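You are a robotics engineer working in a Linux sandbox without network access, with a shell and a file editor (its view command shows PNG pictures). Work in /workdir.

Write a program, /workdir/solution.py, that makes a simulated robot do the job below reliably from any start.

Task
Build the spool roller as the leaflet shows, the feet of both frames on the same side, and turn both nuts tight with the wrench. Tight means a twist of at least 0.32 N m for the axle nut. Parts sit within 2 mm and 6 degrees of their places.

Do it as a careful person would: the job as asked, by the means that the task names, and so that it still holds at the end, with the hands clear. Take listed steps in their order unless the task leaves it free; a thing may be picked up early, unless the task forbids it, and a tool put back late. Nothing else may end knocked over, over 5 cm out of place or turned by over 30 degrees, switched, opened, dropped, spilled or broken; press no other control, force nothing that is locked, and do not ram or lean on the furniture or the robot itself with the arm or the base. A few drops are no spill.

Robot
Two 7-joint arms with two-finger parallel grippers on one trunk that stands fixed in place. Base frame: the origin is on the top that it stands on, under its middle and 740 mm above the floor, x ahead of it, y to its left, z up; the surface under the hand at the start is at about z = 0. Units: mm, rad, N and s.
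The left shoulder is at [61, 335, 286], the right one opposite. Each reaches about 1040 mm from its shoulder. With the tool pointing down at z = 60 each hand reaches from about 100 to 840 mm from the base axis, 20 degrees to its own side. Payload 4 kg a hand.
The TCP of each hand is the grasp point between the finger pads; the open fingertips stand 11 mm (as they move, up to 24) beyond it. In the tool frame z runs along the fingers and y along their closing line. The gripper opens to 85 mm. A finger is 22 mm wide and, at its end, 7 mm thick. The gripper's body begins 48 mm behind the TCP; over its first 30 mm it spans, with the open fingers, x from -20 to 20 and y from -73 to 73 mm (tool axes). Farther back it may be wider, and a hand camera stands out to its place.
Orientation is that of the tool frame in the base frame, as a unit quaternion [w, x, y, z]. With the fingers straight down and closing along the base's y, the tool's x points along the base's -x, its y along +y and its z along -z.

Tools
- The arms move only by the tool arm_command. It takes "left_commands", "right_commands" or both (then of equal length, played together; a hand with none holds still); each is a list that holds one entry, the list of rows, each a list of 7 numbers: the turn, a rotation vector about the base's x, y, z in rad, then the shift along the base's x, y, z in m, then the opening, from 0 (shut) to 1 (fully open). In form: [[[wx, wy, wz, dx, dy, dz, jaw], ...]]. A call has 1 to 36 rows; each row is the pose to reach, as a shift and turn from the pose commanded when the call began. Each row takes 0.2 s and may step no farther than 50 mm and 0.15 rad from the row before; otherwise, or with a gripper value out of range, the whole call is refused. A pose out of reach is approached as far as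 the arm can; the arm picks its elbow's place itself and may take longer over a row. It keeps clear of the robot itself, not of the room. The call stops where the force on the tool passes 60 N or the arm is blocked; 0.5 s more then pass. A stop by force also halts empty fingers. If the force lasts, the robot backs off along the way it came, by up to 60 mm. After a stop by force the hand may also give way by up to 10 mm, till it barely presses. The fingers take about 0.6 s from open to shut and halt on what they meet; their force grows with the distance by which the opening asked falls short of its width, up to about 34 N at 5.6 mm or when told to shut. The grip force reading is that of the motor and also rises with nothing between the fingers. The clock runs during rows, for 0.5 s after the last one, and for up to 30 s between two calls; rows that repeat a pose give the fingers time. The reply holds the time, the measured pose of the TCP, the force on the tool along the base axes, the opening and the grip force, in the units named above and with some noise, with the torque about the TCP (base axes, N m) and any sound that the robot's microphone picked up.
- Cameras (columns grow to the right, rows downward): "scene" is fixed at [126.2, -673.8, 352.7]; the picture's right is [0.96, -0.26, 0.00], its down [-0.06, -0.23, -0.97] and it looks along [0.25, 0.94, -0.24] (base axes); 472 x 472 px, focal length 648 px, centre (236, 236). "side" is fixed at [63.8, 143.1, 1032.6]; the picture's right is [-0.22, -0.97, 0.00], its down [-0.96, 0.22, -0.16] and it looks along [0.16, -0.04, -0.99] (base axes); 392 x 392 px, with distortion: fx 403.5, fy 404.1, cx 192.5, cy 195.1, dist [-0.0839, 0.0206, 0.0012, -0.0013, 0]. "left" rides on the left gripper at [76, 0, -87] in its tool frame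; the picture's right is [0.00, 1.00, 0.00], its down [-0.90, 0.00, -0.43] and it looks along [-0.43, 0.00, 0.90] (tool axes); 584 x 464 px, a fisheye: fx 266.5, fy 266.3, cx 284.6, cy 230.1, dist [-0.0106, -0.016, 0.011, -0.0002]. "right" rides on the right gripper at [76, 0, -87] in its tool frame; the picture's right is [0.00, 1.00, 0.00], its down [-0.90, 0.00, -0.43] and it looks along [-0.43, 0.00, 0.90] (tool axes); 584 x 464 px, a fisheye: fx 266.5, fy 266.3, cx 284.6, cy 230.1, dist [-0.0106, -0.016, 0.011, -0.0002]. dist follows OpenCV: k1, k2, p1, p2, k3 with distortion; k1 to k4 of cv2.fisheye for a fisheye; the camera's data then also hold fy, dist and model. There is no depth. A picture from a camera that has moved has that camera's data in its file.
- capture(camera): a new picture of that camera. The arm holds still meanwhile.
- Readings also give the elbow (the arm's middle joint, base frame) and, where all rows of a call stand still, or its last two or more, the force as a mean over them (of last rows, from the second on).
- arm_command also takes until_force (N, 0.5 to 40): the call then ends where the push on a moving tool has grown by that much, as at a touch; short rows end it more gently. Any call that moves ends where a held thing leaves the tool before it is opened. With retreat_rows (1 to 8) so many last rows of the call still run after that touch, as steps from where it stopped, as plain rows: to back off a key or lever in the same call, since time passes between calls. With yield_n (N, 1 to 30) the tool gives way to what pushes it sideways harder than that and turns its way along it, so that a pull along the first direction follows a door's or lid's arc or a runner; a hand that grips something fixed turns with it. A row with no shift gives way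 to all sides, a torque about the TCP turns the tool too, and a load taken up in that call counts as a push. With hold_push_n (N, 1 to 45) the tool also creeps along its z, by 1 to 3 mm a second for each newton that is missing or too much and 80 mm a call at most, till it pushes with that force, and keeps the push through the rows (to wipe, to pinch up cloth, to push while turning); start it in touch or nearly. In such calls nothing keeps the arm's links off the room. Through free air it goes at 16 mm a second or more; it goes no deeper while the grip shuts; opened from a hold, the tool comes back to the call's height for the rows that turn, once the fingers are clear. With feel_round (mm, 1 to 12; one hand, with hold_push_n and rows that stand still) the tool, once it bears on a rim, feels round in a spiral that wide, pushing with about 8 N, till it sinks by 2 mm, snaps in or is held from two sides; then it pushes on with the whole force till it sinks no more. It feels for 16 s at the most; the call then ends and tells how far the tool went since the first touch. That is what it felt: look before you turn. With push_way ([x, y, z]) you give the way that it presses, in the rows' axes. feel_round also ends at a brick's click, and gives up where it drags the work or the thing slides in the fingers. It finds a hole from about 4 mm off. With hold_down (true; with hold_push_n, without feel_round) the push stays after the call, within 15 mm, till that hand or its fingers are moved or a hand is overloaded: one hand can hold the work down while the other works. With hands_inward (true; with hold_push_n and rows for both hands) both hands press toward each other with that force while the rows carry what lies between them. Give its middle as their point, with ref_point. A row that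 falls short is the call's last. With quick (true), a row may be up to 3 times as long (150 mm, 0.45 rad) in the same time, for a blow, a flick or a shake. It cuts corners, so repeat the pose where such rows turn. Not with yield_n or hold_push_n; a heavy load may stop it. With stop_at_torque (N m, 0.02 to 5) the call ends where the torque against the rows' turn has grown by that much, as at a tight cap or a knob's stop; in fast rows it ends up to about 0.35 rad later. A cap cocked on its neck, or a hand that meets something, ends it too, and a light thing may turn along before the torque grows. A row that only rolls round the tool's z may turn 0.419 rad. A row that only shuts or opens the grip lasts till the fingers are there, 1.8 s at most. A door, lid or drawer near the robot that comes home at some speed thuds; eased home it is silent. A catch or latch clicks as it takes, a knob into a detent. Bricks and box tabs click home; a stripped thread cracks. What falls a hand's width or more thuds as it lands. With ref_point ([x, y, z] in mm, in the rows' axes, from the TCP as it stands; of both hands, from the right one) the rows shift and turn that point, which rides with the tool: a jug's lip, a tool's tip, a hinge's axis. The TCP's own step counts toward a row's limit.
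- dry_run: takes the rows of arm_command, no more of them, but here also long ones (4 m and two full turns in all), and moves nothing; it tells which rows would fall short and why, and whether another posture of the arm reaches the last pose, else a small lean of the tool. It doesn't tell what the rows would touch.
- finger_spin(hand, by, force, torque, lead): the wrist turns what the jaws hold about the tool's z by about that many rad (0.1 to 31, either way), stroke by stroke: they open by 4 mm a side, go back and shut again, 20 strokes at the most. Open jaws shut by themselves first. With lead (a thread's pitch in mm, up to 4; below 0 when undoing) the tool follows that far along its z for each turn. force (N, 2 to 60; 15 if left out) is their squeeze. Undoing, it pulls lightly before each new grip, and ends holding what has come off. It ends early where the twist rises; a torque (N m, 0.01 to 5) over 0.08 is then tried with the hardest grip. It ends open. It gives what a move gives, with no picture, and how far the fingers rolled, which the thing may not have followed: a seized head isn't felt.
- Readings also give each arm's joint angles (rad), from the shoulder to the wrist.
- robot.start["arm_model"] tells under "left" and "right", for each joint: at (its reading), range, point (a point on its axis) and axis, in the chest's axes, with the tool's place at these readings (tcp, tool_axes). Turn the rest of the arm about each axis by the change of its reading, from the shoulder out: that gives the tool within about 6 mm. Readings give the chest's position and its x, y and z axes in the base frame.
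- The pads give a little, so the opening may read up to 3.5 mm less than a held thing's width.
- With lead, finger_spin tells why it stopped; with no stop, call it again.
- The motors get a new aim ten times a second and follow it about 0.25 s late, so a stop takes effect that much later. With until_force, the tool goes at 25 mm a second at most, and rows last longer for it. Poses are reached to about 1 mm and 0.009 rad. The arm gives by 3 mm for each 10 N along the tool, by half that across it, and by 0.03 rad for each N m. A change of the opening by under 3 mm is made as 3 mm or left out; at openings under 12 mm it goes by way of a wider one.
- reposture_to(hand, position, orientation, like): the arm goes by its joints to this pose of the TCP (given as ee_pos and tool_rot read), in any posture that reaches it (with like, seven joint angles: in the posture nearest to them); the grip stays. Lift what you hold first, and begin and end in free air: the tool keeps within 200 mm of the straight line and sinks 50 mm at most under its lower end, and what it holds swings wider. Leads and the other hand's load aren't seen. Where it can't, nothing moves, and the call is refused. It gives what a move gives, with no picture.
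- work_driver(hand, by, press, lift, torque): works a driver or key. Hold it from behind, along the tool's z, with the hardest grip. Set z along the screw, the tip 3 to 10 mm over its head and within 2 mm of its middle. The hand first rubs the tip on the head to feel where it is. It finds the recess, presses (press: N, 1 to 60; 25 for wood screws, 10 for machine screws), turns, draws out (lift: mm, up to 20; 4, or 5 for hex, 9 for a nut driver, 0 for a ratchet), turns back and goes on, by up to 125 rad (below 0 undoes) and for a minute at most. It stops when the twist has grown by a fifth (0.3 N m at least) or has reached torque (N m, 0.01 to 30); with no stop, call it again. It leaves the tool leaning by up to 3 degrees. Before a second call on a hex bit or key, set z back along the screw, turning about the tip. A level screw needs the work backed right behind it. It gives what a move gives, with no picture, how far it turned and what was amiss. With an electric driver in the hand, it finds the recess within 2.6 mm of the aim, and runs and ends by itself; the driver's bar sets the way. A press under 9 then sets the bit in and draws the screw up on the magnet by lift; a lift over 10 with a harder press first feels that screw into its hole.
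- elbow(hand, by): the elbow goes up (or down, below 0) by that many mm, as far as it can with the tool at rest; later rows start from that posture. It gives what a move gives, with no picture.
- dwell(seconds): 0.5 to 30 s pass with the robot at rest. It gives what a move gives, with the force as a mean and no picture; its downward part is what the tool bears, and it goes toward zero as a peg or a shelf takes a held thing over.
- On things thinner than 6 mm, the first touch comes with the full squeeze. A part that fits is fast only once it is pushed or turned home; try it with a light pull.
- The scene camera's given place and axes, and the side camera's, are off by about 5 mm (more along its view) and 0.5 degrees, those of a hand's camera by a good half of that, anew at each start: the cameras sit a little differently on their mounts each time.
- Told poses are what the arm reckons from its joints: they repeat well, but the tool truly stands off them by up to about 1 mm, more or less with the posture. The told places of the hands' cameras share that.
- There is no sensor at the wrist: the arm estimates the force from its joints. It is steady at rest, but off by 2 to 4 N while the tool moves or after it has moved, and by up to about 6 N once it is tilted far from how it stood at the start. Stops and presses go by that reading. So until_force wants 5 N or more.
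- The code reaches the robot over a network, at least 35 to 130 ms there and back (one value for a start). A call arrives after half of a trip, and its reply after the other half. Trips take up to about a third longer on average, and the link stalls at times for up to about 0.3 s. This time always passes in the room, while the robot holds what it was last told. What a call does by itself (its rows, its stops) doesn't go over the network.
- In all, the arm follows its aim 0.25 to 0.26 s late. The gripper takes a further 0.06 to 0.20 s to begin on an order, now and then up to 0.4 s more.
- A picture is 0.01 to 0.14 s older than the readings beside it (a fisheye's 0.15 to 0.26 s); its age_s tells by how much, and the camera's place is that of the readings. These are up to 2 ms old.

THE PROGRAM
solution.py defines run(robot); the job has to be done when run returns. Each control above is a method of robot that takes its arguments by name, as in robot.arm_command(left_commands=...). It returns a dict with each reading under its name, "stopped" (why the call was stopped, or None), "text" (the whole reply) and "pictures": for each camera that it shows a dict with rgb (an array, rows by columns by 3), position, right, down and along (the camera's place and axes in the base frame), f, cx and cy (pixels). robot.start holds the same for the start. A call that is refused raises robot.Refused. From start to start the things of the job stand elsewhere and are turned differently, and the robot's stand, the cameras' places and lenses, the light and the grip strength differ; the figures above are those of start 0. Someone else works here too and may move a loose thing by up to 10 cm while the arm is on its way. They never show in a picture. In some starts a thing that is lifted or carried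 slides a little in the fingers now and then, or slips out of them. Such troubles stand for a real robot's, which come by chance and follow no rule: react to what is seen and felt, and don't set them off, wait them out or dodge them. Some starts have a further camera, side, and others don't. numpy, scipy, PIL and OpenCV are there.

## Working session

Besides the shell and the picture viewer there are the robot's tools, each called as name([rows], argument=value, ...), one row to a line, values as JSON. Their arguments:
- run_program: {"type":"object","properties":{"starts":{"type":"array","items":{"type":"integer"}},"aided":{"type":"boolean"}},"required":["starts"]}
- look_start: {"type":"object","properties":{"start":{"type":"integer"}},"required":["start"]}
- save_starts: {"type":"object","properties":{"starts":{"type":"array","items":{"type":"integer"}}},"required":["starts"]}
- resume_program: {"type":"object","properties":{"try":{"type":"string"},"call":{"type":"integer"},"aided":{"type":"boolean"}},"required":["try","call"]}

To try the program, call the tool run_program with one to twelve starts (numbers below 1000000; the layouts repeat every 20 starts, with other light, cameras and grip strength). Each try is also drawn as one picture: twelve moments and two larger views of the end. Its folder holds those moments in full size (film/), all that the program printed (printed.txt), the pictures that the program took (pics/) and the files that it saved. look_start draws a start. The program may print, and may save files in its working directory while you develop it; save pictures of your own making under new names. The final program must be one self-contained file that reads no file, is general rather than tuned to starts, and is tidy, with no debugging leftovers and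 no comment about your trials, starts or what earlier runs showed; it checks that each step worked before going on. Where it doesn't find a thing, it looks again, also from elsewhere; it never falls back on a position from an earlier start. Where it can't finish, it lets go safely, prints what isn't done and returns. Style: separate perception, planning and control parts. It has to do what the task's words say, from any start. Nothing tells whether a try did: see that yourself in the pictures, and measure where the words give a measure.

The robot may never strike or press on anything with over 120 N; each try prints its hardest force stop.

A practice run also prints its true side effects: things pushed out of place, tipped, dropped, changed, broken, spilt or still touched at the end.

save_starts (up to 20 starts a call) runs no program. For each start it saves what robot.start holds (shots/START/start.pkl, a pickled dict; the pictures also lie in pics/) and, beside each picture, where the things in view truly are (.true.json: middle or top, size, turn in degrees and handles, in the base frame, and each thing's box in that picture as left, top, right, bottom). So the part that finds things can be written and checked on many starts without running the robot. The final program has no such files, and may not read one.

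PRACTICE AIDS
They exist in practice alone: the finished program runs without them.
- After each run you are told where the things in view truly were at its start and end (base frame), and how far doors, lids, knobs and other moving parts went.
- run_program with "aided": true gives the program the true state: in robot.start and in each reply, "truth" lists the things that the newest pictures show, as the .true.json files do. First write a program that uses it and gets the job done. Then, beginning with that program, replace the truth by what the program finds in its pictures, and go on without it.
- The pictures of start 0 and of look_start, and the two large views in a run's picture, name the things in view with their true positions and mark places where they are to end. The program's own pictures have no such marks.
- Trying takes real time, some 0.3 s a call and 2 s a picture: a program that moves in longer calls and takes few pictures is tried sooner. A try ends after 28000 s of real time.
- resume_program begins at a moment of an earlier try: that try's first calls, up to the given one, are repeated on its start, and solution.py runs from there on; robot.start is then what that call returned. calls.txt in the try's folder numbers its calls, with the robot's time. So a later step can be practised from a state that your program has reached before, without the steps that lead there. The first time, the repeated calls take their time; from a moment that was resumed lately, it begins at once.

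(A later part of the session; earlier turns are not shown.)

```bash
cd /workdir && cat src/a_geometry.py src/d_control.py
```

```text
"""Builds the spool roller from its kit and tightens both nuts with the spanner.

Lengths are in mm, angles in rad, forces in N; poses are in the robot's base frame.
The parts of this file: geometry and the kit, perception, planning, control, the job.
"""
import itertools
from dataclasses import dataclass, field, replace
from functools import cached_property, lru_cache

import cv2
import numpy as np
from scipy import ndimage
from scipy.spatial.transform import Rotation

# ======================================================================================
# Geometry and the kit
# ======================================================================================

UP = np.array([0.0, 0.0, 1.0])
DEG = np.pi / 180


class Trouble(Exception):
    """A step did not work."""


class NoRoom(Trouble):
    """No pose is both in reach and clear for what is to be done at a place."""

    def __init__(self, what, place):
        super().__init__(f"found no way to {what}")
        self.place = place


def turn(vector):
    return Rotation.from_rotvec(np.asarray(vector, float)).as_matrix()


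def turn_vector(matrix):
    return Rotation.from_matrix(matrix).as_rotvec()


def turn_z(angle):
    return turn(UP * angle)


def turn_y(angle):
    return turn([0, angle, 0])


def unit(vectors):
    return vectors / np.maximum(np.linalg.norm(vectors, axis=-1, keepdims=True), 1e-9)


def heading(vector):
    return np.arctan2(vector[1], vector[0])


def way(angle):
    return np.array([np.cos(angle), np.sin(angle), 0.0])


def wrap(angle, period=2 * np.pi):
    return (angle + period / 2) % period - period / 2


def at_height(point, z):
    return np.array([point[0], point[1], z])


def apart(a, b):
    """Distance as seen from above."""
    return np.hypot(a[0] - b[0], a[1] - b[1])


class Prism:
    """A convex outline (counter-clockwise, in its body's xy plane) drawn out along z."""

    def __init__(self, outline, low, high):
        self.outline, self.low, self.high = np.array(outline, float), low, high
        count = len(self.outline)
        edges = np.roll(self.outline, -1, axis=0) - self.outline
        sides = unit(np.c_[edges[:, 1], -edges[:, 0], np.zeros(count)])
        self.normals = np.vstack([sides, UP, -UP])
        self.offsets = np.r_[np.sum(sides[:, :2] * self.outline, axis=1), high, -low]
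        self.corners = np.vstack([np.c_[self.outline, np.full(count, z)] for z in (low, high)])

    def entry(self, eye, rays):
        """How far along each ray from the eye the prism begins; infinite where it is missed."""
        slope = rays @ self.normals.T
        along = (self.offsets - self.normals @ eye) / np.where(abs(slope) < 1e-9, 1e-9, slope)
        enter = np.where(slope < 0, along, -np.inf).max(axis=1)
        leave = np.where(slope >= 0, along, np.inf).min(axis=1)
        return np.where((enter <= leave + 1e-6) & (leave > 0), enter, np.inf)

    def contour(self, eye, step):
        """Points of the silhouette seen from the eye: their tangents, their outward directions,
        and how wide the side face looks that lies between each of them and the nearer end face."""
        count = len(self.outline)
        facing = self.normals @ eye > self.offsets
        sides, here = facing[:count], np.arange(count)
        ahead = (here + 1) % count
        pairs = np.vstack([np.c_[here, ahead][sides != facing[count + 1]],
                           np.c_[here, ahead][sides != facing[count]] + count,
                           np.c_[here, here + count][sides != np.roll(sides, 1)]])
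        starts, spans = self.corners[pairs[:, 0]], np.diff(self.corners[pairs], axis=1)[:, 0]
        shares = np.ceil(np.linalg.norm(spans, axis=1) / step).astype(int)
        edge = np.repeat(np.arange(len(pairs)), shares)
        part = (np.arange(len(edge)) - np.repeat(np.cumsum(shares) - shares, shares) + 0.5) / shares[edge]
        points, tangents = starts[edge] + part[:, None] * spans[edge], unit(spans[edge])
        outward = unit(np.cross(tangents, points - eye))
        outward *= np.sign(np.sum(outward * (points - self.corners.mean(axis=0)), axis=1))[:, None]
        farther = facing[count] & (points[:, 2] == self.low) | facing[count + 1] & (points[:, 2] == self.high)
        return points, tangents, outward, farther * (self.high - self.low) * abs(outward[:, 2])


def circle(radius, count):
    angles = np.arange(count) * 2 * np.pi / count
    return radius * np.c_[np.cos(angles), np.sin(angles), np.zeros(count)]


def disc(radius, low, high, x=0.0, y=0.0, corners=24):
    return Prism(circle(radius, corners)[:, :2] + [x, y], low, high)


def box(x, y, z):
    return Prism([(x[0], y[0]), (x[1], y[0]), (x[1], y[1]), (x[0], y[1])], *z)


def frame_plate():
    """Either frame: x runs through its two holes, and its feet point along -y."""
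    foot = np.array([(48.0, -32), (72, -32), (64, -14), (36, -14)])
    return [box((36, 64), (-14, 14), (-4, 4)), box((-64, -36), (-14, 14), (-4, 4)),
            box((-36, 36), (-14, 4), (-4, 4)), Prism(foot, -4, 4), Prism(foot[::-1] * [-1, 1], -4, 4)]


def on_handle(points):
    """Points given from the spanner's ring along its handle, in the axes of its jaw."""
    return (np.asarray(points, float) - JAW_PLACE) @ turn_z(JAW_ANGLE)[:2, :2]


def spanner_head(thick):
    """The open jaw, or only its upper face: the origin lies where a nut sits in it, and x points out of it."""
    pieces = []
    for flat in np.array([90, 150, 210, 270]) * DEG:        # it lies behind four flats of the nut
        angles = flat + np.linspace(-1, 1, 11) * np.arccos((6.85 + 1.5 * np.cos(flat)) / 15)
        outline = 15 * np.c_[np.cos(angles), np.sin(angles)] - [1.5, 0]
        pieces.append(Prism(np.minimum(outline, [11.0, np.inf]), -2.5 if thick else 2.5, 2.5))
    return pieces


def spanner(thick):
    stations = [(8, 5.8), (30, 5.2), (70, 5.6), (110, 6.8), (138, 9.4)]
    pieces = [(on_handle([(a, -p), (b, -q), (b, q), (a, p)]), 2) for (a, p), (b, q) in zip(stations, stations[1:])]
    pieces.append((on_handle(circle(10.4, 24)[:, :2]), 4.5))
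    return [Prism(outline, -half if thick else half, half) for outline, half in pieces] + spanner_head(thick)


@dataclass(eq=False)
class Kind:
    name: str
    colour: str             # the colour feature that sets it off
    seen: list              # the prisms that show this colour
    solid: list             # the prisms that take up room
    height: float = 0.0
    width: float = 0.0      # between the fingers
    holders: tuple = ()     # where the board has a peg or rest for it: x, y, height of its middle, yaw
    holes: tuple = ()       # rims in its upper face inside which the colour ends
    covers: tuple = ()      # those of its solid prisms that may hide the coloured ones

    @cached_property
    def corners(self):
        return np.vstack([prism.corners for prism in self.solid])


BOARD_TOP = 14.0
AXLE_TIP = 126.0
AXLE_X = (-50.0, 50.0)
THREAD_PITCH = 1.25
JAW_PLACE = np.array([150.0, 2.0])      # from the middle of the spanner's ring, along and across its handle
JAW_ANGLE = 15 * DEG

AXLES = [disc(4, 4, 108, x, corners=12) for x in AXLE_X]
NEST = [box(x, y, (-4, 3)) for x, y in (((-31, 31), (4.3, 12)), ((-31, 31), (-22, -14.3)),
                                        ((64.3, 72), (-13, 10)), ((-72, -64.3), (-13, 10)))]
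SPOOL = [disc(18, -34, -30), disc(15, -30, 30), disc(18, 30, 34)]
AXLE_FRAME = Kind("axle frame", "teal", frame_plate(), frame_plate() + AXLES + NEST, 8, covers=(*AXLES, *NEST))
SIDE_FRAME = Kind("side frame", "blue", frame_plate(), frame_plate(), 8, 18, ((200, 75, 28, 0),))
SPACER = Kind("spacer", "yellow", [disc(6.5, -4, 4)], [disc(6.5, -4, 4)], 8, 13,
              tuple((x, -74.5, 18, 0) for x in (-135.5, -180, -224.5, -269)))
ROLLER = Kind("roller", "orange", SPOOL, SPOOL, 68, 36)
BEARING = Kind("bearing", "red", [disc(9.1, 3.5, 3.5)], [disc(11, -3.5, 3.5)], 7, 22,
               tuple((x, -15, 22.5, 0) for x in (-118, -168, -218, -268)), (disc(6.1, 3.5, 3.5),))
NUT = Kind("nut", "steel", [disc(7.5, 3.25, 3.25, corners=6)], [disc(7.5, -3.25, 3.25, corners=6)], 6.5, 13,
           tuple((x, 0, 25.25, 30 * DEG) for x in (150, 205)))
SPANNER = Kind("spanner", "steel", spanner(False), spanner(True), 9, 13.5, ((269, -67, 28, JAW_ANGLE),),
               (disc(7.2, 4.5, 4.5, *on_handle([0, 0])),))
PLANK = box((-300, 300), (-110, 110), (-7, 7))
FIXTURES = ([disc(3.5, 7, 18, x, y, 8) for x, y, *_ in BEARING.holders + NUT.holders]
            + [disc(3.5, 7, 15, x, y, 8) for x, y, *_ in SPACER.holders]
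            + [box((x - 5, x + 5), (-81, -55), (7, 19)) for x in (160, 228)]
            + [box((x - 5, x + 5), (57, 83), (7, 17)) for x in (178, 222)])
BOARD = Kind("board", "wood", [PLANK], [PLANK, *FIXTURES], BOARD_TOP)

# The leaflet's steps: each kind of part with the height of its middle, and where along the frame it goes.
STEPS = [(SPACER, 26.0, AXLE_X), (BEARING, 33.5, AXLE_X), (ROLLER, 65.0, AXLE_X), (BEARING, 96.5, AXLE_X),
         (SPACER, 104.0, AXLE_X), (SIDE_FRAME, 112.0, (0.0,)), (NUT, 119.25, AXLE_X)]


@dataclass(eq=False)
class Body:
    kind: Kind
    place: np.ndarray
    axes: np.ndarray
    score: float = 0.0      # how well it matched the pictures
    shown: float = 0.0      # and what share of its outline the best of them showed

    def to_world(self, points):
        return np.asarray(points, float) @ self.axes.T + self.place

    def to_local(self, points):
        return (points - self.place) @ self.axes

    def corners(self):
        return self.to_world(self.kind.corners)

    def entry(self, eye, rays, prisms=None):
        eye, rays = self.to_local(eye), rays @ self.axes
        return np.min([prism.entry(eye, rays) for prism in prisms or self.kind.solid], axis=0)

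    def within(self, carrier):
        """The same body in the axes of something that has a place and axes."""
        return replace(self, place=(self.place - carrier.place) @ carrier.axes, axes=carrier.axes.T @ self.axes)

    def carried_by(self, carrier):
        return replace(self, place=carrier.axes @ self.place + carrier.place, axes=carrier.axes @ self.axes)

    @property
    def upright(self):
        return abs(self.axes[2, 2]) > 0.9

    @property
    def yaw(self):
        return heading(self.axes[:, 0])


def on_spanner(body, station):
    """The point of a spanner's handle that lies so far from its ring."""
    return body.to_world([*on_handle([station, 0]), 0])


def handle_heading(body):
    return heading(on_spanner(body, 1) - on_spanner(body, 0))


def beyond_board(board, points):
    """How far points lie outside the board as seen from above; below zero where they are over it."""
    return np.max(abs(board.to_local(points)[..., :2]) - PLANK.outline.max(axis=0), axis=-1)


def floor_under(board, point):
    return BOARD_TOP if beyond_board(board, point) < 1.5 else 0.0


def finger_reach(width):
    """How far the fingertips stand beyond the TCP at this opening."""
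    return np.sqrt(57.5 ** 2 - (width / 2 - 5.6) ** 2) - 33.1


def finger_boxes(width, wider=0.0):
    """Pads, finger backs and links from this opening to a wider one, as ranges along the tool's x, y and z."""
    tip, inner, outer = finger_reach(width), width / 2, max(width, wider) / 2
    one_side = [((-11, 11), (inner, outer + 7.5), (tip - 18, tip)),
                ((-12, 12), (inner, outer + 15), (tip - 38, tip - 18)),
                ((-19, 19), (inner, outer + 31), (tip - 60, tip - 38)),
                ((-20, 20), (0, max(outer + 31, 62)), (-100, min(tip - 60, -42)))]
    return [(x, side, z) for x, y, z in one_side for side in (y, (-y[1], -y[0]))]


# ======================================================================================
# Control
# ======================================================================================

FULLY_OPEN = 85.0
ROLL_ROW = 0.4      # a row that only rolls the tool may turn it this far
GIVE = 0.75         # the most that the arm yields to a push from below, for each N
DRAG_GIVE = 12.0    # how far it yields while it pushes a bearing along an axle
WIND_UP = 0.03      # how far it yields to a twist, for each N m
SPIN_SQUEEZE = 10.0
SPIN_TWIST = 0.06   # the fingers only run a nut down; it is for the spanner to tighten it
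DRIFT = 0.33        # as it yields, the tool moves away from the shoulder by this share of that


class Arm:
    """One arm with its gripper and its camera."""

    def __init__(self, robot, side):
        self.robot, self.side = robot, side
        self.limb = Limb(robot.start["arm_model"][side], robot.start["chest position"])
        self.read(robot.start)
        self.mount = Mount(robot.start["pictures"][side], self.place, self.axes)
        self.aim, self.aim_axes = self.place, self.axes     # as last commanded: rows count from there
        self.opening = min(self.width, FULLY_OPEN)          # as last asked
        self.held = None                                    # the part between the fingers, in the tool frame
        self.resting = self.calibrated = False

    def read(self, reply):
        def reading(name):
            return np.array(reply[f"{self.side}_{name}"], float)
        self.place, self.width = reading("ee_pos"), float(reading("gripper_width"))
        self.axes = Rotation.from_quat(np.roll(reading("tool_rot"), -1)).as_matrix()
        self.force, self.torque = reading("wrist_force"), reading("wrist_torque")
        self.roll = np.pi + reading("joint angles")[6] * (1 if self.side == "right" else -1)
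        self.stopped = reply.get("stopped")

    @property
    def pose(self):
        return Pose.of(self.place, self.axes)

    @property
    def aimed(self):
        return Pose.of(self.aim, self.aim_axes)

    def correct_aim(self, share=1.0):
        """Moves the reckoned aim by this share toward the measured pose."""
        self.aim = self.aim + share * (self.place - self.aim)
        self.aim_axes = turn(share * turn_vector(self.axes @ self.aim_axes.T)) @ self.aim_axes

    def play(self, rows, **options):
        """Plays rows of a turn and a shift, both counted from the aim."""
        listed = [[*map(float, spin), *(float(d) / 1000 for d in shift), self.opening / FULLY_OPEN] for spin, shift in rows]
        self.read(self.robot.arm_command(**{f"{self.side}_commands": [listed]}, **options))
        self.aim, self.aim_axes = self.aim + rows[-1][1], turn(rows[-1][0]) @ self.aim_axes
        if self.stopped:
            self.correct_aim()
        if self.held and self.width < 4:
            name, self.held = self.held.kind.name, None
            raise Trouble(f"the {name} slipped out of the fingers")

    def follow(self, poses, **options):
        """Moves through poses, one for each row; tells whether it was stopped on the way."""
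        while poses:
            rows = [np.array([turn_vector(pose.axes @ self.aim_axes.T), pose.place - self.aim]) for pose in poses[:33]]
            rows = list(itertools.takewhile(lambda row: np.linalg.norm(row[0]) < 2.9, rows))
            lead_in = int(np.max(np.linalg.norm(rows[0], axis=1) / [0.145, 48])) + 1
            self.play([rows[0] * k / lead_in for k in range(1, lead_in)] + rows, **options)
            if self.stopped:
                return True
            if not options and np.linalg.norm(self.place - self.aim) > 15:
                self.correct_aim()
                raise Trouble(f"the {self.side} arm fell short of its pose")
            poses = poses[len(rows):]
        return False

    def move(self, poses):
        """Moves through poses in free air."""
        if self.follow(poses + poses[-1:]):
            raise Trouble(f"the {self.side} arm met something on its way")
        self.correct_aim(0.3 if np.linalg.norm(self.place - self.aim) < 1.5 else 1.0)

    def go(self, goal, step=12.0):
        for _ in range(2):
            self.move(line(self.pose, goal, step))
            if np.linalg.norm(self.place - goal.place) < 1.5:
                return

    def rise(self, by, step=20.0):
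        self.go(self.aimed.at(self.place[2] + by), step)

    def touch(self, goal, force, gentle=6.0):
        """Goes down toward a pose, slowly over its last stretch, till it meets that force; tells whether it did."""
        start = self.aimed
        slow = goal.shifted(np.clip(start.place[2] - goal.place[2], 0, gentle) * UP)
        fast = line(start, slow, 5) if start.place[2] > slow.place[2] + 0.5 else []
        return self.follow(fast + line(fast[-1] if fast else start, goal, 1.6), until_force=force)

    def press(self, goal, force, touch=0.0, stop=True):
        """Pushes something from so far above a pose straight down; tells how far above that pose it got.

        With a hard stop there, the rows lead on beyond it till the force is reached."""
        heights = np.r_[np.arange(150, 0, -5), np.arange(0, -(GIVE * force + 3) * stop - 1, -2.5)]
        heights = heights[heights < self.aim[2] - goal.place[2] - 1]
        gives = np.clip(touch - heights, 0, DRAG_GIVE) + np.maximum(-heights - DRAG_GIVE, 0)
        inward = DRIFT * unit(at_height(self.limb.shoulder - goal.place, 0))
        if not self.follow([goal.shifted(z * UP + give * inward) for z, give in zip(heights, gives)], until_force=force):
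            self.follow([goal.at(self.place[2])] * 2, until_force=force)
        return self.place[2] - goal.place[2]

    def nudge(self, shift):
        self.play([(np.zeros(3), shift)])

    def grip(self, opening):
        self.opening = float(opening)
        self.nudge(np.zeros(3))

    def release(self):
        self.held = None
        self.grip(opening_for(self.width))

    def spin(self, angle):
        """Rolls the upright tool, clockwise as seen from above."""
        count = int(abs(angle) / ROLL_ROW) + 1
        self.play([(-UP * angle * k / count, np.zeros(3)) for k in [*range(1, count + 1), count]])

    def spin_down(self, angle):
        """Turns a nut down its thread stroke by stroke; tells whether it got snug on the way."""
        self.read(self.robot.finger_spin(hand=self.side, by=float(min(angle, 31)), force=SPIN_SQUEEZE,
                                         torque=SPIN_TWIST, lead=THREAD_PITCH))
        self.correct_aim()
        self.opening = min(self.width, FULLY_OPEN)
        return any(words in (self.stopped or "") for words in ("twist", "too hard"))

    def twist_at(self, pose):
        """Goes to a pose close by; gives the twist against turning clockwise, in N m, by the torque and by the lag."""
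        self.follow([pose] * 2)
        return (self.torque[2] + wrap(self.pose.yaw - self.aimed.yaw) / WIND_UP) / 2

    def look(self):
        self.read(self.robot.dwell(seconds=0.5))
        picture = self.robot.capture(camera=self.side)["pictures"][self.side]
        return View(picture, self.place, self.width, self.mount)
```

```bash
cd /workdir && cat src/b_perception.py
```

```text
# ======================================================================================
# Perception
# ======================================================================================

COLOURS = {
    "teal": lambda r, g, b: g - r - 0.7 * np.maximum(b - g, 0),
    "blue": lambda r, g, b: b - np.maximum(g, r),
    "orange": lambda r, g, b: r - 0.7 * g - 0.3 * b,
    "yellow": lambda r, g, b: np.minimum(r, g) - b - abs(r - g),
    "red": lambda r, g, b: r - g - 0.6 * np.maximum(g - b, 0),
    "wood": lambda r, g, b: 300 * (r - b) / (r + b + 30),
    "steel": lambda r, g, b: 300 * (b - r) / (r + b + 30),
    "not blue": lambda r, g, b: 0.75 * (r + g - b),
    "hue": lambda r, g, b: r - b,
    "light": lambda r, g, b: (r + g) / 2,
    "dark": lambda r, g, b: -(r + g + b) / 3,
    "dim red": lambda r, g, b: 2 * COLOURS["red"](r, g, b),
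}
EITHER_WAY = {"hue"}        # features that may rise or fall at an edge
LEAST_LEVEL = {"yellow": 0.0, "red": 30.0}      # what a feature has to reach just inside an edge
SHADED = {SPACER: replace(SPACER, colour="dark"), BEARING: replace(BEARING, colour="dim red"),
          NUT: replace(NUT, colour="dark", seen=NUT.solid),
          SPANNER: replace(SPANNER, colour="hue", seen=spanner_head(False), holes=())}      # parts between the fingers
NUT_ON_FRAME = replace(NUT, colour="not blue", seen=[disc(7.1, 3.25, 3.25)])       # however it is turned
CLEAR_EDGE = 10.0       # fall of a colour feature per pixel that counts as a full edge
FIELD_OF_VIEW = 60 * DEG


class Mount:
    """How a camera sits on its hand: place and axes (as rows) in the tool frame."""

    def __init__(self, picture, tcp, tool):
        self.told_axes = np.array([picture[k] for k in ("right", "down", "along")]) @ tool
        self.axes = self.told_axes
        self.place = (np.array(picture["position"]) - tcp) @ tool


class View:
    """A picture of a hand's fisheye camera, with the pose and opening of that hand."""

    def __init__(self, picture, tcp, width, mount):
        told = np.array([picture[k] for k in ("right", "down", "along")])
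        self.tool = Rotation.from_matrix(told.T @ mount.told_axes).as_matrix()
        self.tcp, self.mount = np.array(tcp, float), mount
        self.rgb = np.asarray(picture["rgb"])
        self.focal = np.array([picture["f"], picture["fy"]])
        self.centre = np.array([picture["cx"], picture["cy"]])
        self.bend = np.r_[np.array(picture["dist"], float)[::-1], 1.0]
        fingers = Kind("fingers", "", [], [box(*ranges) for ranges in finger_boxes(width)])
        self.hand = [Body(fingers, self.tcp, self.tool)]
        self.features = {}

    @property
    def eye(self):
        return self.tcp + self.tool @ self.mount.place

    @property
    def axes(self):
        return self.mount.axes @ self.tool.T

    def project(self, points):
        local = (points - self.eye) @ self.axes.T
        aside = np.maximum(np.hypot(local[..., 0], local[..., 1]), 1e-9)
        angle = np.arctan2(aside, local[..., 2])
        scale = angle * np.polyval(self.bend, np.minimum(angle, 1.5) ** 2) / aside
        return self.centre + self.focal * local[..., :2] * scale[..., None]

    def rays(self, pixels):
        flat = (pixels - self.centre) / self.focal
        angle = bent = np.linalg.norm(flat, axis=-1, keepdims=True)
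        for _ in range(4):
            angle = bent / np.polyval(self.bend, angle ** 2)
        return np.concatenate([unit(flat) * np.sin(angle), np.cos(angle)], axis=-1) @ self.axes

    def on_level(self, pixels, z):
        rays = self.rays(pixels)
        return self.eye + rays * (z - self.eye[2]) / np.minimum(rays[..., 2:], -0.05)

    def shows(self, points, others=()):
        """Which points are in the picture and not hidden by the hand or by the other bodies."""
        pixels, rays = self.project(points), unit(points - self.eye)
        size = np.array(self.rgb.shape[1::-1])
        free = (rays @ self.axes[2] > np.cos(FIELD_OF_VIEW)) & np.all((pixels > 4) & (pixels < size - 5), axis=1)
        distance = np.linalg.norm(points - self.eye, axis=1)
        for body in [*self.hand, *others]:
            corners = body.corners()
            middle = corners.mean(axis=0)
            near = free & (np.linalg.norm(np.cross(rays, middle - self.eye), axis=1)
                           < np.linalg.norm(corners - middle, axis=1).max())
            if near.any():
                free[near] = body.entry(self.eye, rays[near]) > distance[near] - 1.5
        return free

    def feature(self, colour):
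        if colour not in self.features:
            smooth = cv2.GaussianBlur(self.rgb.astype(np.float32), (0, 0), 0.7)
            self.features[colour] = COLOURS[colour](*np.moveaxis(smooth, 2, 0))
        return self.features[colour]

    def sample(self, colour, pixels):
        return ndimage.map_coordinates(self.feature(colour), [pixels[..., 1], pixels[..., 0]], order=1, mode="nearest")


@dataclass
class Edges:
    """Silhouette points of a body, each with the edge that was found for it in a view."""
    view: View
    points: np.ndarray
    normals: np.ndarray
    found: np.ndarray
    strength: np.ndarray
    weight: np.ndarray
    shown: float

    def misses(self, body):
        return np.sum((self.view.project(body.to_world(self.points)) - self.found) * self.normals, axis=1)


def find_edges(body, view, others, reach):
    """Looks across the body's visible silhouette for the fall of its colour, up to reach pixels off."""
    eye = body.to_local(view.eye)
    pixel = np.linalg.norm(eye) / view.focal[0]
    step = pixel * (8 if body.kind is BOARD else 2)
    contours = [(*prism.contour(eye, step), False) for prism in body.kind.seen]
    for rim in body.kind.holes:
        if unit(eye)[2] > 0.7:
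            points, tangents, outward, side = rim.contour(eye, step)
            contours.append((points, tangents, -outward, side, True))
    points, tangents, outward, side = (np.concatenate([c[k] for c in contours]) for k in range(4))
    outside, inside = (body.to_world(points + off * pixel * outward) for off in (1.5, -1.5))
    keep = np.concatenate([np.full(len(c[0]), c[4]) for c in contours])
    keep |= np.isinf(body.entry(view.eye, unit(outside - view.eye), body.kind.seen))
    if body.kind.covers:
        for probe in (outside, body.to_world(points)):
            keep &= body.entry(view.eye, unit(probe - view.eye), body.kind.covers) > np.linalg.norm(probe - view.eye, axis=1)
    whole = max(keep.sum(), 1)
    keep &= view.shows(np.vstack([outside, inside]), others).reshape(2, -1).all(axis=0)
    points = points[keep]
    pixels = view.project(body.to_world(points))
    along = unit(view.project(body.to_world(points + 0.1 * tangents[keep])) - pixels)
    normals = np.c_[along[:, 1], -along[:, 0]]
    normals *= np.sign(np.sum(normals * (view.project(outside[keep]) - pixels), axis=1))[:, None]

    steps = np.arange(-reach - 1, reach + 1.1, 0.5)
    profile = view.sample(body.kind.colour, pixels[:, None] + steps[:, None] * normals[:, None])
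    fall, steps = profile[:, :-2] - profile[:, 2:], steps[1:-1]
    fall = abs(fall) if body.kind.colour in EITHER_WAY else fall
    best = 1 + np.argmax((fall * np.exp(-0.5 * (steps / reach) ** 2))[:, 1:-1], axis=1)
    before, peak, after = (fall[np.arange(len(fall)), best + k] for k in (-1, 0, 1))
    shift = steps[best] + np.clip(0.25 * (after - before) / np.maximum(2 * peak - before - after, 1e-3), -0.5, 0.5)
    level = profile[np.arange(len(fall)), best - 1]
    strength = np.clip(peak / CLEAR_EDGE, 0, 1) * (level > LEAST_LEVEL.get(body.kind.colour, -np.inf))
    blurred = (side[keep] > 0.5 * pixel) & (side[keep] < 4 * pixel)     # two edges that run into one
    return Edges(view, points, normals, pixels + shift[:, None] * normals, strength,
                 strength ** 2 * np.where(blurred, 0.15, 1), len(points) / whole)


def moved(body, change):
    return replace(body, place=body.place + change[:3], axes=turn(change[3:6]) @ body.axes)


def settle(misses_at, start, weights, reach):
    """Robust least squares for unknowns that are scaled to a plausible size of one about zero."""
    x = start.copy()
    for _ in range(3):
        misses = misses_at(x)
        slopes = np.array([(misses_at(x + step) - misses) / 1e-3 for step in np.eye(len(x)) * 1e-3]).T
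        trust = weights / (1 + (3 * misses / reach) ** 2)
        x -= np.linalg.solve(slopes.T @ (trust[:, None] * slopes) + np.eye(len(x)), slopes.T @ (trust * misses) + x)
    return x


def fit(body, views, slack, others=(), reaches=(6, 3, 2), riders=()):
    """Moves a body till its silhouettes lie on the edges in the views, and scores the match from 0 to 1.

    slack tells how far it may plausibly shift along and turn about x, y and z. Riders move with it."""
    def group(trial):
        carrier = moved(body, trial * slack)
        return [carrier] + [rider.carried_by(carrier) for rider in riders]

    def misses_at(trial):
        there = group(trial)
        return np.concatenate([e.misses(there[k]) for k, e in edges])

    x, slack = np.zeros(6), np.array(slack, float)
    for reach in reaches:
        members = group(x)
        edges = [(k, find_edges(member, view, [*others, *members[:k], *members[k + 1:]], reach))
                 for k, member in enumerate(members) for view in views]
        edges = [(k, e) for k, e in edges if len(e.points) >= 8]
        if not edges:
            return replace(body, score=0.0)
        x = settle(misses_at, x, np.concatenate([e.weight for _, e in edges]), reach)
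    strength = np.concatenate([e.strength for _, e in edges])
    return replace(group(x)[0], score=np.mean(strength * np.exp(-0.5 * misses_at(x) ** 2)),
                   shown=max(e.shown for _, e in edges))


def calibrate(mount, views, bodies, others):
    """Corrects a camera's mount so that views from all round agree on where these level bodies lie."""
    place, axes = mount.place, mount.axes

    def apply(x):
        mount.place, mount.axes = place + 2 * x[:3], axes @ turn(0.3 * DEG * x[3:6])
        return [moved(body, [5 * dx, 5 * dy, 0, 0, 0, 0.02 * spin])
                for body, (dx, dy, spin, _) in zip(bodies, x[6:].reshape(-1, 4))]

    x = np.zeros(6 + 4 * len(bodies))
    for reach in (9, 5, 3, 2, 2):
        edges = [(k, find_edges(body, view, others, reach)) for k, body in enumerate(apply(x)) for view in views]

        def misses_at(trial):
            there = apply(trial)
            return np.concatenate([e.misses(there[k]) + 0.3 * trial[9 + 4 * k] for k, e in edges])
        x = settle(misses_at, x, np.concatenate([e.weight for _, e in edges]), reach)
    return apply(x)


def patches(view, colour, board):
    """The pixels of each patch in which a colour stands out from its surroundings."""
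    feature = view.feature(colour)
    if colour in ("yellow", "red", "steel"):
        around = cv2.medianBlur(np.clip(feature + 128, 0, 255).astype(np.uint8), 61) - 128.0
        if colour == "yellow":      # against the table, the board's wood is yellowish too
            around = np.maximum(around, ndimage.maximum_filter(around, 61) - 10)
        mask = feature - around > (np.maximum(-0.35 * around, 10) if colour == "steel" else 24)
    else:
        mask = feature / (view.rgb.max(axis=2) + 30.0) > {"orange": 0.42, "blue": 0.13, "teal": 0.08}[colour]
    if colour == "steel":
        mask[rows, columns] = beyond_board(board, view.on_level(np.c_[columns, rows], BOARD_TOP)) < -2
    bridge = np.ones((9, 9) if colour == "teal" else (3, 3))       # an axle may cross its frame
    labels = cv2.connectedComponents(cv2.morphologyEx(mask.astype(np.uint8), cv2.MORPH_CLOSE, bridge))[1]
    groups = ndimage.value_indices(labels, ignore_value=0).values()
    return [np.c_[columns, rows].astype(float) for rows, columns in groups if len(rows) >= 10]


def lying_guesses(kind, middle, yaw=0.0):
    return [Body(kind, middle, turn_z(yaw + k * 45 * DEG) @ turn_y(90 * DEG)) for k in range(4)]


def guesses(kind, view, pixels, board):
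    """The poses in which a part of this kind, on the board or on the table, could make this patch."""
    size = np.ptp(kind.corners, axis=0)
    face = np.mean([(prism.low + prism.high) / 2 for prism in kind.seen])
    floors = (BOARD_TOP, 0.0) if board else (BOARD_TOP,)
    for floor, lying in itertools.product(floors, (False, True) if kind in (SPACER, ROLLER) else (False,)):
        z = floor + (kind.width if lying else kind.height) / 2
        points = view.on_level(pixels, z + face)
        middle = at_height(points.mean(axis=0), z)
        if board and (beyond_board(board, middle) > 5 if floor else not -5 < beyond_board(board, middle) < 220):
            continue
        long = np.linalg.eigh(np.cov(points[:, :2].T))[1][:, 1]
        along, yaw = (points - middle)[:, :2] @ long, heading(long)
        if not (0.7 if size[0] > 100 else 0.25) < np.ptp(along) / np.hypot(size[0], kind.height) < 1.6:
            continue
        if lying:
            yield from lying_guesses(kind, middle, yaw)
        elif kind is SPANNER:
            for inset, end, side in itertools.product((-8, 1, 10, 19), (1, -1), (1, -1)):      # turned over, it is mirrored
                axes = turn_z(heading(end * long)) @ np.diag([1, side, 1])
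                yield Body(kind, middle + axes @ [max(end * along) - inset, JAW_PLACE[1], 0], axes @ turn_z(JAW_ANGLE))
        elif kind in (AXLE_FRAME, SIDE_FRAME):
            yield from (Body(kind, middle + turn_z(a) @ [0, 8, 0], turn_z(a)) for a in (yaw, yaw + np.pi))
        else:
            yield from (Body(kind, middle, turn_z(a * DEG)) for a in ((0, 20, 40) if kind is NUT else (0,)))


def slack_of(body, shift=4.0, lift=0.0):
    """How a part may differ from a guess: a lying roller may also rest aslant on an edge."""
    if body.kind is ROLLER and not body.upright:
        return shift, shift, 5 * lift, 0.1 * lift, 0.1 * lift, 0.2
    spins = not body.upright or body.kind not in (SPACER, BEARING, ROLLER)
    return shift, shift, lift, 0, 0, 0.2 * spins


def best_of(bodies):
    return max(bodies, key=lambda body: body.score, default=None)


def spacer_attitude(spacer, views, board, others):
    """Refits a spacer as standing or as lying, by whether its dark bore shows from above."""
    view = max(views, key=lambda v: v.shows(spacer.place[None], others)[0] * unit(v.eye - spacer.place)[2])
    floor = floor_under(board, spacer.place)
    standing = Body(SPACER, at_height(spacer.place, floor + SPACER.height / 2), np.eye(3))
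    face = fit(standing, [view], slack_of(standing, 2), others, (4, 2))
    rim, bore = (view.sample("light", view.project(face.place + circle(r, 12) + 4 * UP)) for r in (5.4, 2))
    on_peg = any(apart(board.to_world([x, y, 0]), face.place) < 4 for x, y, *_ in SPACER.holders)
    if on_peg or np.median(rim) - bore.mean() > 20:
        return fit(face, views, slack_of(face, 2), others, (3, 2))
    lying = lying_guesses(SPACER, at_height(face.place, floor + SPACER.width / 2))
    return best_of(fit(body, views, slack_of(body, 2), others, (4, 3, 2)) for body in lying)


def nut_on_frame(nut, view, others):
    """A nut as seen from above on the side frame, or None: its corners show as a sixfold swell of its outline."""
    seen = fit(replace(nut, kind=NUT_ON_FRAME), [view], (1.5, 1.5, 0, 0, 0, 0), others)
    ring, radii, top = circle(1, 72), np.arange(5.6, 8.9, 0.2), seen.place + NUT.height / 2 * UP
    profiles = view.sample(NUT_ON_FRAME.colour, view.project(top + radii[:, None, None] * ring))
    falls = np.maximum(-np.diff(profiles, axis=0), 0) ** 2
    outline = radii[:-1] @ falls / np.maximum(falls.sum(axis=0), 1e-6)
    trust = np.minimum(np.sqrt(falls.sum(axis=0)) / 5, 1) * view.shows(top + 8.5 * ring, others)
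    waves = np.array([np.ones(len(ring))] + [wave(k * heading(ring.T)) for k in (1, 2, 6) for wave in (np.cos, np.sin)])
    swell = np.linalg.lstsq((waves * trust).T, outline * trust, rcond=None)[0][-2:]
    if seen.score < 0.4 or np.linalg.norm(swell) < 0.15:
        return None
    return Body(NUT, seen.place, turn_z(heading(swell) / 6))


def overlap(body, other):
    """Whether a body's middle lies in another one, or so close to it that both cannot be there."""
    local = other.to_local(body.place)
    return any(np.max(p.normals @ local - p.offsets) < 3.5 for p in other.kind.solid if p is not PLANK)


def search(kind, views, board, others, least=0.55):
    """All parts of a kind that the views show apart from the other bodies, the best match first."""
    found = []
    for view in views:
        for pixels in patches(view, kind.colour, board):
            ray = view.rays(pixels.mean(axis=0, keepdims=True))
            if any(np.isfinite(body.entry(view.eye, ray)[0]) for body in [*found, *view.hand, *others]
                   if body.kind in (kind, view.hand[0].kind)):
                continue
            trials = [fit(body, [view], slack_of(body), others, (6, 3)) for body in guesses(kind, view, pixels, board)]
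            trials = sorted((t for t in trials if t.score > 0.4), key=lambda t: -t.score)[:6]
            best = best_of(fit(t, views, slack_of(t, 2, 0.3), others, (3, 2)) for t in trials)
            if best and kind.colour == "steel" and (best.shown < 0.6 or np.linalg.norm(view.eye - best.place) > 375):
                continue        # grey things are easily mistaken from afar
            if best and best.score > least and not any(overlap(best, body) for body in others):
                found.append(spacer_attitude(best, views, board, others) if kind is SPACER else best)
    found.sort(key=lambda body: -body.score)
    return [body for k, body in enumerate(found)
            if all(apart(body.place, better.place) > 0.8 * max(kind.width, 13) for better in found[:k])]


def board_under(frame, views, others):
    """The board, whose nest in the middle holds the axle frame."""
    guess = Body(BOARD, at_height(frame.place, BOARD_TOP / 2), turn_z(frame.yaw))
    return fit(guess, views, (5, 5, 0, 0, 0, 0.02), others)


@dataclass
class Slope:
    """A board that leans, as the leaflet does: its foot line and how it rises behind that."""
    foot: np.ndarray
    back: np.ndarray
    rise: float
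    half_width: float

    def heights(self, points, top=290.0):
        depth = (points - self.foot) @ self.back
        inside = (abs((points - self.foot) @ np.cross(UP, self.back)) < self.half_width) & (depth < 1.3 * top / self.rise)
        return np.where(inside, np.clip(depth * self.rise, 0, top), 0)


def raised_points(views, board):
    """Marks that stand above the table beside the board, triangulated from pairs of views."""
    sift, points = cv2.SIFT_create(1500), [np.zeros((0, 3))]
    marks = [(view, *sift.detectAndCompute(cv2.cvtColor(view.rgb, cv2.COLOR_RGB2GRAY), None)) for view in views]
    for (a, keys_a, looks_a), (b, keys_b, looks_b) in itertools.combinations(marks, 2):
        pairs = [m for m, n in cv2.BFMatcher().knnMatch(looks_a, looks_b, k=2) if m.distance < 0.8 * n.distance]
        if np.linalg.norm(a.eye - b.eye) < 50 or not pairs:
            continue
        from_a = a.rays(np.array([keys_a[m.queryIdx].pt for m in pairs]))
        from_b = b.rays(np.array([keys_b[m.trainIdx].pt for m in pairs]))
        across = np.cross(from_a, from_b)
        spread = np.maximum(np.linalg.norm(across, axis=1), 1e-6)
        distance = np.sum(np.cross(b.eye - a.eye, from_b) * across, axis=1) / spread ** 2
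        good = (spread > 0.12) & (distance > 100) & (distance < 700) & (abs(across @ (b.eye - a.eye)) < 2 * spread)
        points.append(a.eye + from_a[good] * distance[good, None])
    points = np.vstack(points)
    return points[(points[:, 2] > 10) & (points[:, 2] < 300) & (beyond_board(board, points) > 15)]


def find_leaflet(views, board):
    """The leaflet's face, as the steep plane that holds most of the raised marks."""
    points, best = raised_points(views, board), np.zeros((0, 3))
    chance = np.random.default_rng(0)
    for _ in range(600 if len(points) > 10 else 0):
        a, b, c = points[chance.choice(len(points), 3, replace=False)]
        normal = unit(np.cross(b - a, c - a))
        on = abs((points - a) @ normal) < 3
        if 0.2 < abs(normal[2]) < 0.85 and on.sum() > len(best):
            best = points[on]
    if len(best) < 25:
        return None
    middle = np.median(best, axis=0)
    best = best[np.linalg.norm(best - middle, axis=1) < 350]
    middle = best.mean(axis=0)
    normal = np.linalg.eigh(np.cov(best.T))[1][:, 0]
    normal *= np.sign(normal[2])
    back, rise = -unit(at_height(normal, 0)), np.hypot(*normal[:2]) / normal[2]
    side = np.cross(UP, back)
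    left, right = np.percentile((best - middle) @ side, [1, 99])
    foot = at_height(middle, 0) - back * middle[2] / rise + side * (left + right) / 2
    return Slope(foot, back, rise, max(right - left, 420) / 2 + 45)


class Scene:
    """What is known of the table: board, axle frame, leaflet, the loose parts and those mounted."""

    def __init__(self):
        self.board = self.frame = self.leaflet = None
        self.loose = []
        self.mounted = []       # in the frame's own axes
        self.emptied = []       # holders whose part has been taken

    def bodies(self, without=None):
        fixed = [self.board, self.frame] + [part.carried_by(self.frame) for part in self.mounted] if self.frame else []
        return [body for body in fixed + self.loose if body is not without]

    def parts(self, kind):
        return [body for body in self.loose if body.kind is kind]

    def due(self, kind):
        """How many parts of a kind are still to be used."""
        total = sum(len(places) for step, _, places in STEPS if step is kind) or 1
        return total - sum(part.kind is kind for part in self.mounted)

    def seat(self, kind, z, x):
        """A part as it would sit on the frame, in the frame's own axes."""
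        return Body(kind, np.array([x, 0, z - BOARD_TOP - AXLE_FRAME.height / 2]), np.eye(3))

    def holder(self, kind, holder):
        x, y, z, yaw = holder
        return Body(kind, at_height(self.board.to_world([x, y, 0]), z), turn_z(self.board.yaw + yaw))

    def move_frame(self, frame):
        """Takes the frame to be there; the board and what lies on it go with it."""
        def along(body):
            return body.within(self.frame).carried_by(frame)
        for part in self.loose:
            if beyond_board(self.board, part.place) < 0:
                part.place, part.axes = along(part).place, along(part).axes
        self.board, self.frame = along(self.board), frame

    def find_frame(self, views):
        """Finds the axle frame and the board under it anywhere in the views; tells whether that worked."""
        frames = [fit(guess, views, (2, 2, 0, 0, 0, 0.02), (), (3, 2), self.mounted)
                  for guess in search(AXLE_FRAME, views, None, [], 0.4)]
        frame = best_of(frames)
        board = board_under(frame, views, []) if frame and frame.score > 0.5 else None
        if board is None or board.score < 0.3:
            return False
        if self.frame:
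            self.move_frame(frame)
        self.frame, self.board = frame, board
        return True

    def refit_board(self, view, others=()):
        board = fit(self.board, [view], (2, 2, 0, 0, 0, 0.01), [*self.bodies(without=self.board), *others])
        self.board = board if board.score > 0.5 else self.board

    def refit_frame(self, view, others=()):
        """Corrects the frame's place by a close view of it and of what it carries; tells whether it is still there."""
        self.refit_board(view, others)
        riders = [part for part in self.mounted if part.kind is not NUT]
        frame = fit(replace(self.frame, axes=self.board.axes), [view], (2, 2, 0, 0, 0, 0.008), [*self.loose, *others],
                    riders=riders)
        self.frame = frame if frame.score > 0.45 else self.frame
        return frame.score > 0.45

    def find_parts(self, kind, views):
        """Looks for missing parts of a kind, on their holders and elsewhere."""
        for holder in kind.holders:
            guess = self.holder(kind, holder)
            if holder not in self.emptied and all(apart(guess.place, part.place) > 8 for part in self.parts(kind)):
                part = fit(guess, views, slack_of(guess, 2), self.bodies(), (3, 2))
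                self.loose += [part] if part.score > 0.45 and apart(part.place, guess.place) < 4 else []
        missing = self.due(kind) - len(self.parts(kind))
        if missing > 0:
            self.loose += self.search(kind, views, self.bodies())[:missing]

    def search(self, kind, views, others):
        found = search(kind, views, self.board, others)
        return [part for part in found if self.leaflet is None or self.leaflet.heights(part.place) < 25]

    def look_again(self, part, view):
        """Refits a loose part to a fresh view, or finds where it has gone; None if the view does not show it."""
        self.refit_board(view)
        others = self.bodies(without=part)
        seen = fit(part, [view], slack_of(part, 3), others)
        if part.kind is SPACER and (min(part.score, seen.score) < 0.35 or apart(seen.place, part.place) > 2.5):
            seen = spacer_attitude(seen, [view], self.board, others)
        if seen.score < (0.35 if part.kind in (SPACER, SPANNER) else 0.45):
            seen = min(self.search(part.kind, [view], others), key=lambda body: apart(body.place, part.place), default=None)
        self.loose = [body for body in self.loose if body is not part] + ([seen] if seen else [])
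        return seen

    def follow_rollers(self, view):
        """Standing rollers are tall enough to be in the hand's way: notes one that is no longer where it was."""
        known = self.parts(ROLLER)
        for new in self.search(ROLLER, [view], self.bodies()) if known else ():
            scores = [fit(old, [view], slack_of(old, 2), self.bodies(without=old)).score for old in known]
            gone = [old for old, score in zip(known, scores) if score < 0.4 and apart(old.place, new.place) < 130]
            if gone and new.score > 0.7:
                gone[0].place, gone[0].axes = new.place, new.axes

    def in_hand(self, held, view):
        """Where in the tool frame a held part is seen to be. Of a small one only a slide along the fingers shows well."""
        hand, long = view.hand[0], held.kind in (SIDE_FRAME, SPANNER)
        part = replace(held, kind=SHADED.get(held.kind, held.kind)).carried_by(hand)
        slack = (2, 2, 2, 0, 0, 0.02 * (held.kind is SIDE_FRAME)) if long else (0.3, 0.3, 2, 0, 0, 0)
        seen = best_of(fit(replace(part, place=part.place + by * hand.axes[:, 2]), [view], slack, self.bodies(), (4, 2))
                       for by in (0, -4, 4, -8, 8, 12)).within(hand)
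        slide = seen.place[2] - held.place[2] - 0.5
        if seen.score < 0.42 or not (long or abs(slide) > 1.5):
            return held
        return replace(seen, kind=held.kind) if long else replace(held, place=held.place + slide * UP)

    def follow_top(self, view, others, top=None):
        """The side frame on the axles, which shows how the work sways and turns under the spanner."""
        top = top or next(part for part in self.mounted if part.kind is SIDE_FRAME).carried_by(self.frame)
        return fit(top, [view], (3, 3, 0, 0, 0, 0.03), others, (12, 6, 3, 2))

    def height_over(self, seat, view):
        """How far above its seat a part sits on the axle; None if the view shows none there."""
        part, others = seat.carried_by(self.frame), self.bodies()
        rises = np.arange(0, AXLE_TIP + part.kind.height / 2 - part.place[2], 5)
        best = best_of(fit(replace(part, place=part.place + rise * UP), [view], (0.15, 0.15, 3, 0, 0, 0), others, (3, 2))
                       for rise in rises)
        return best.place[2] - part.place[2] if best.score > 0.45 else None

    def take(self, part):
        self.loose.remove(part)
        self.emptied += [h for h in part.kind.holders if apart(self.holder(part.kind, h).place, part.place) < 5]
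```

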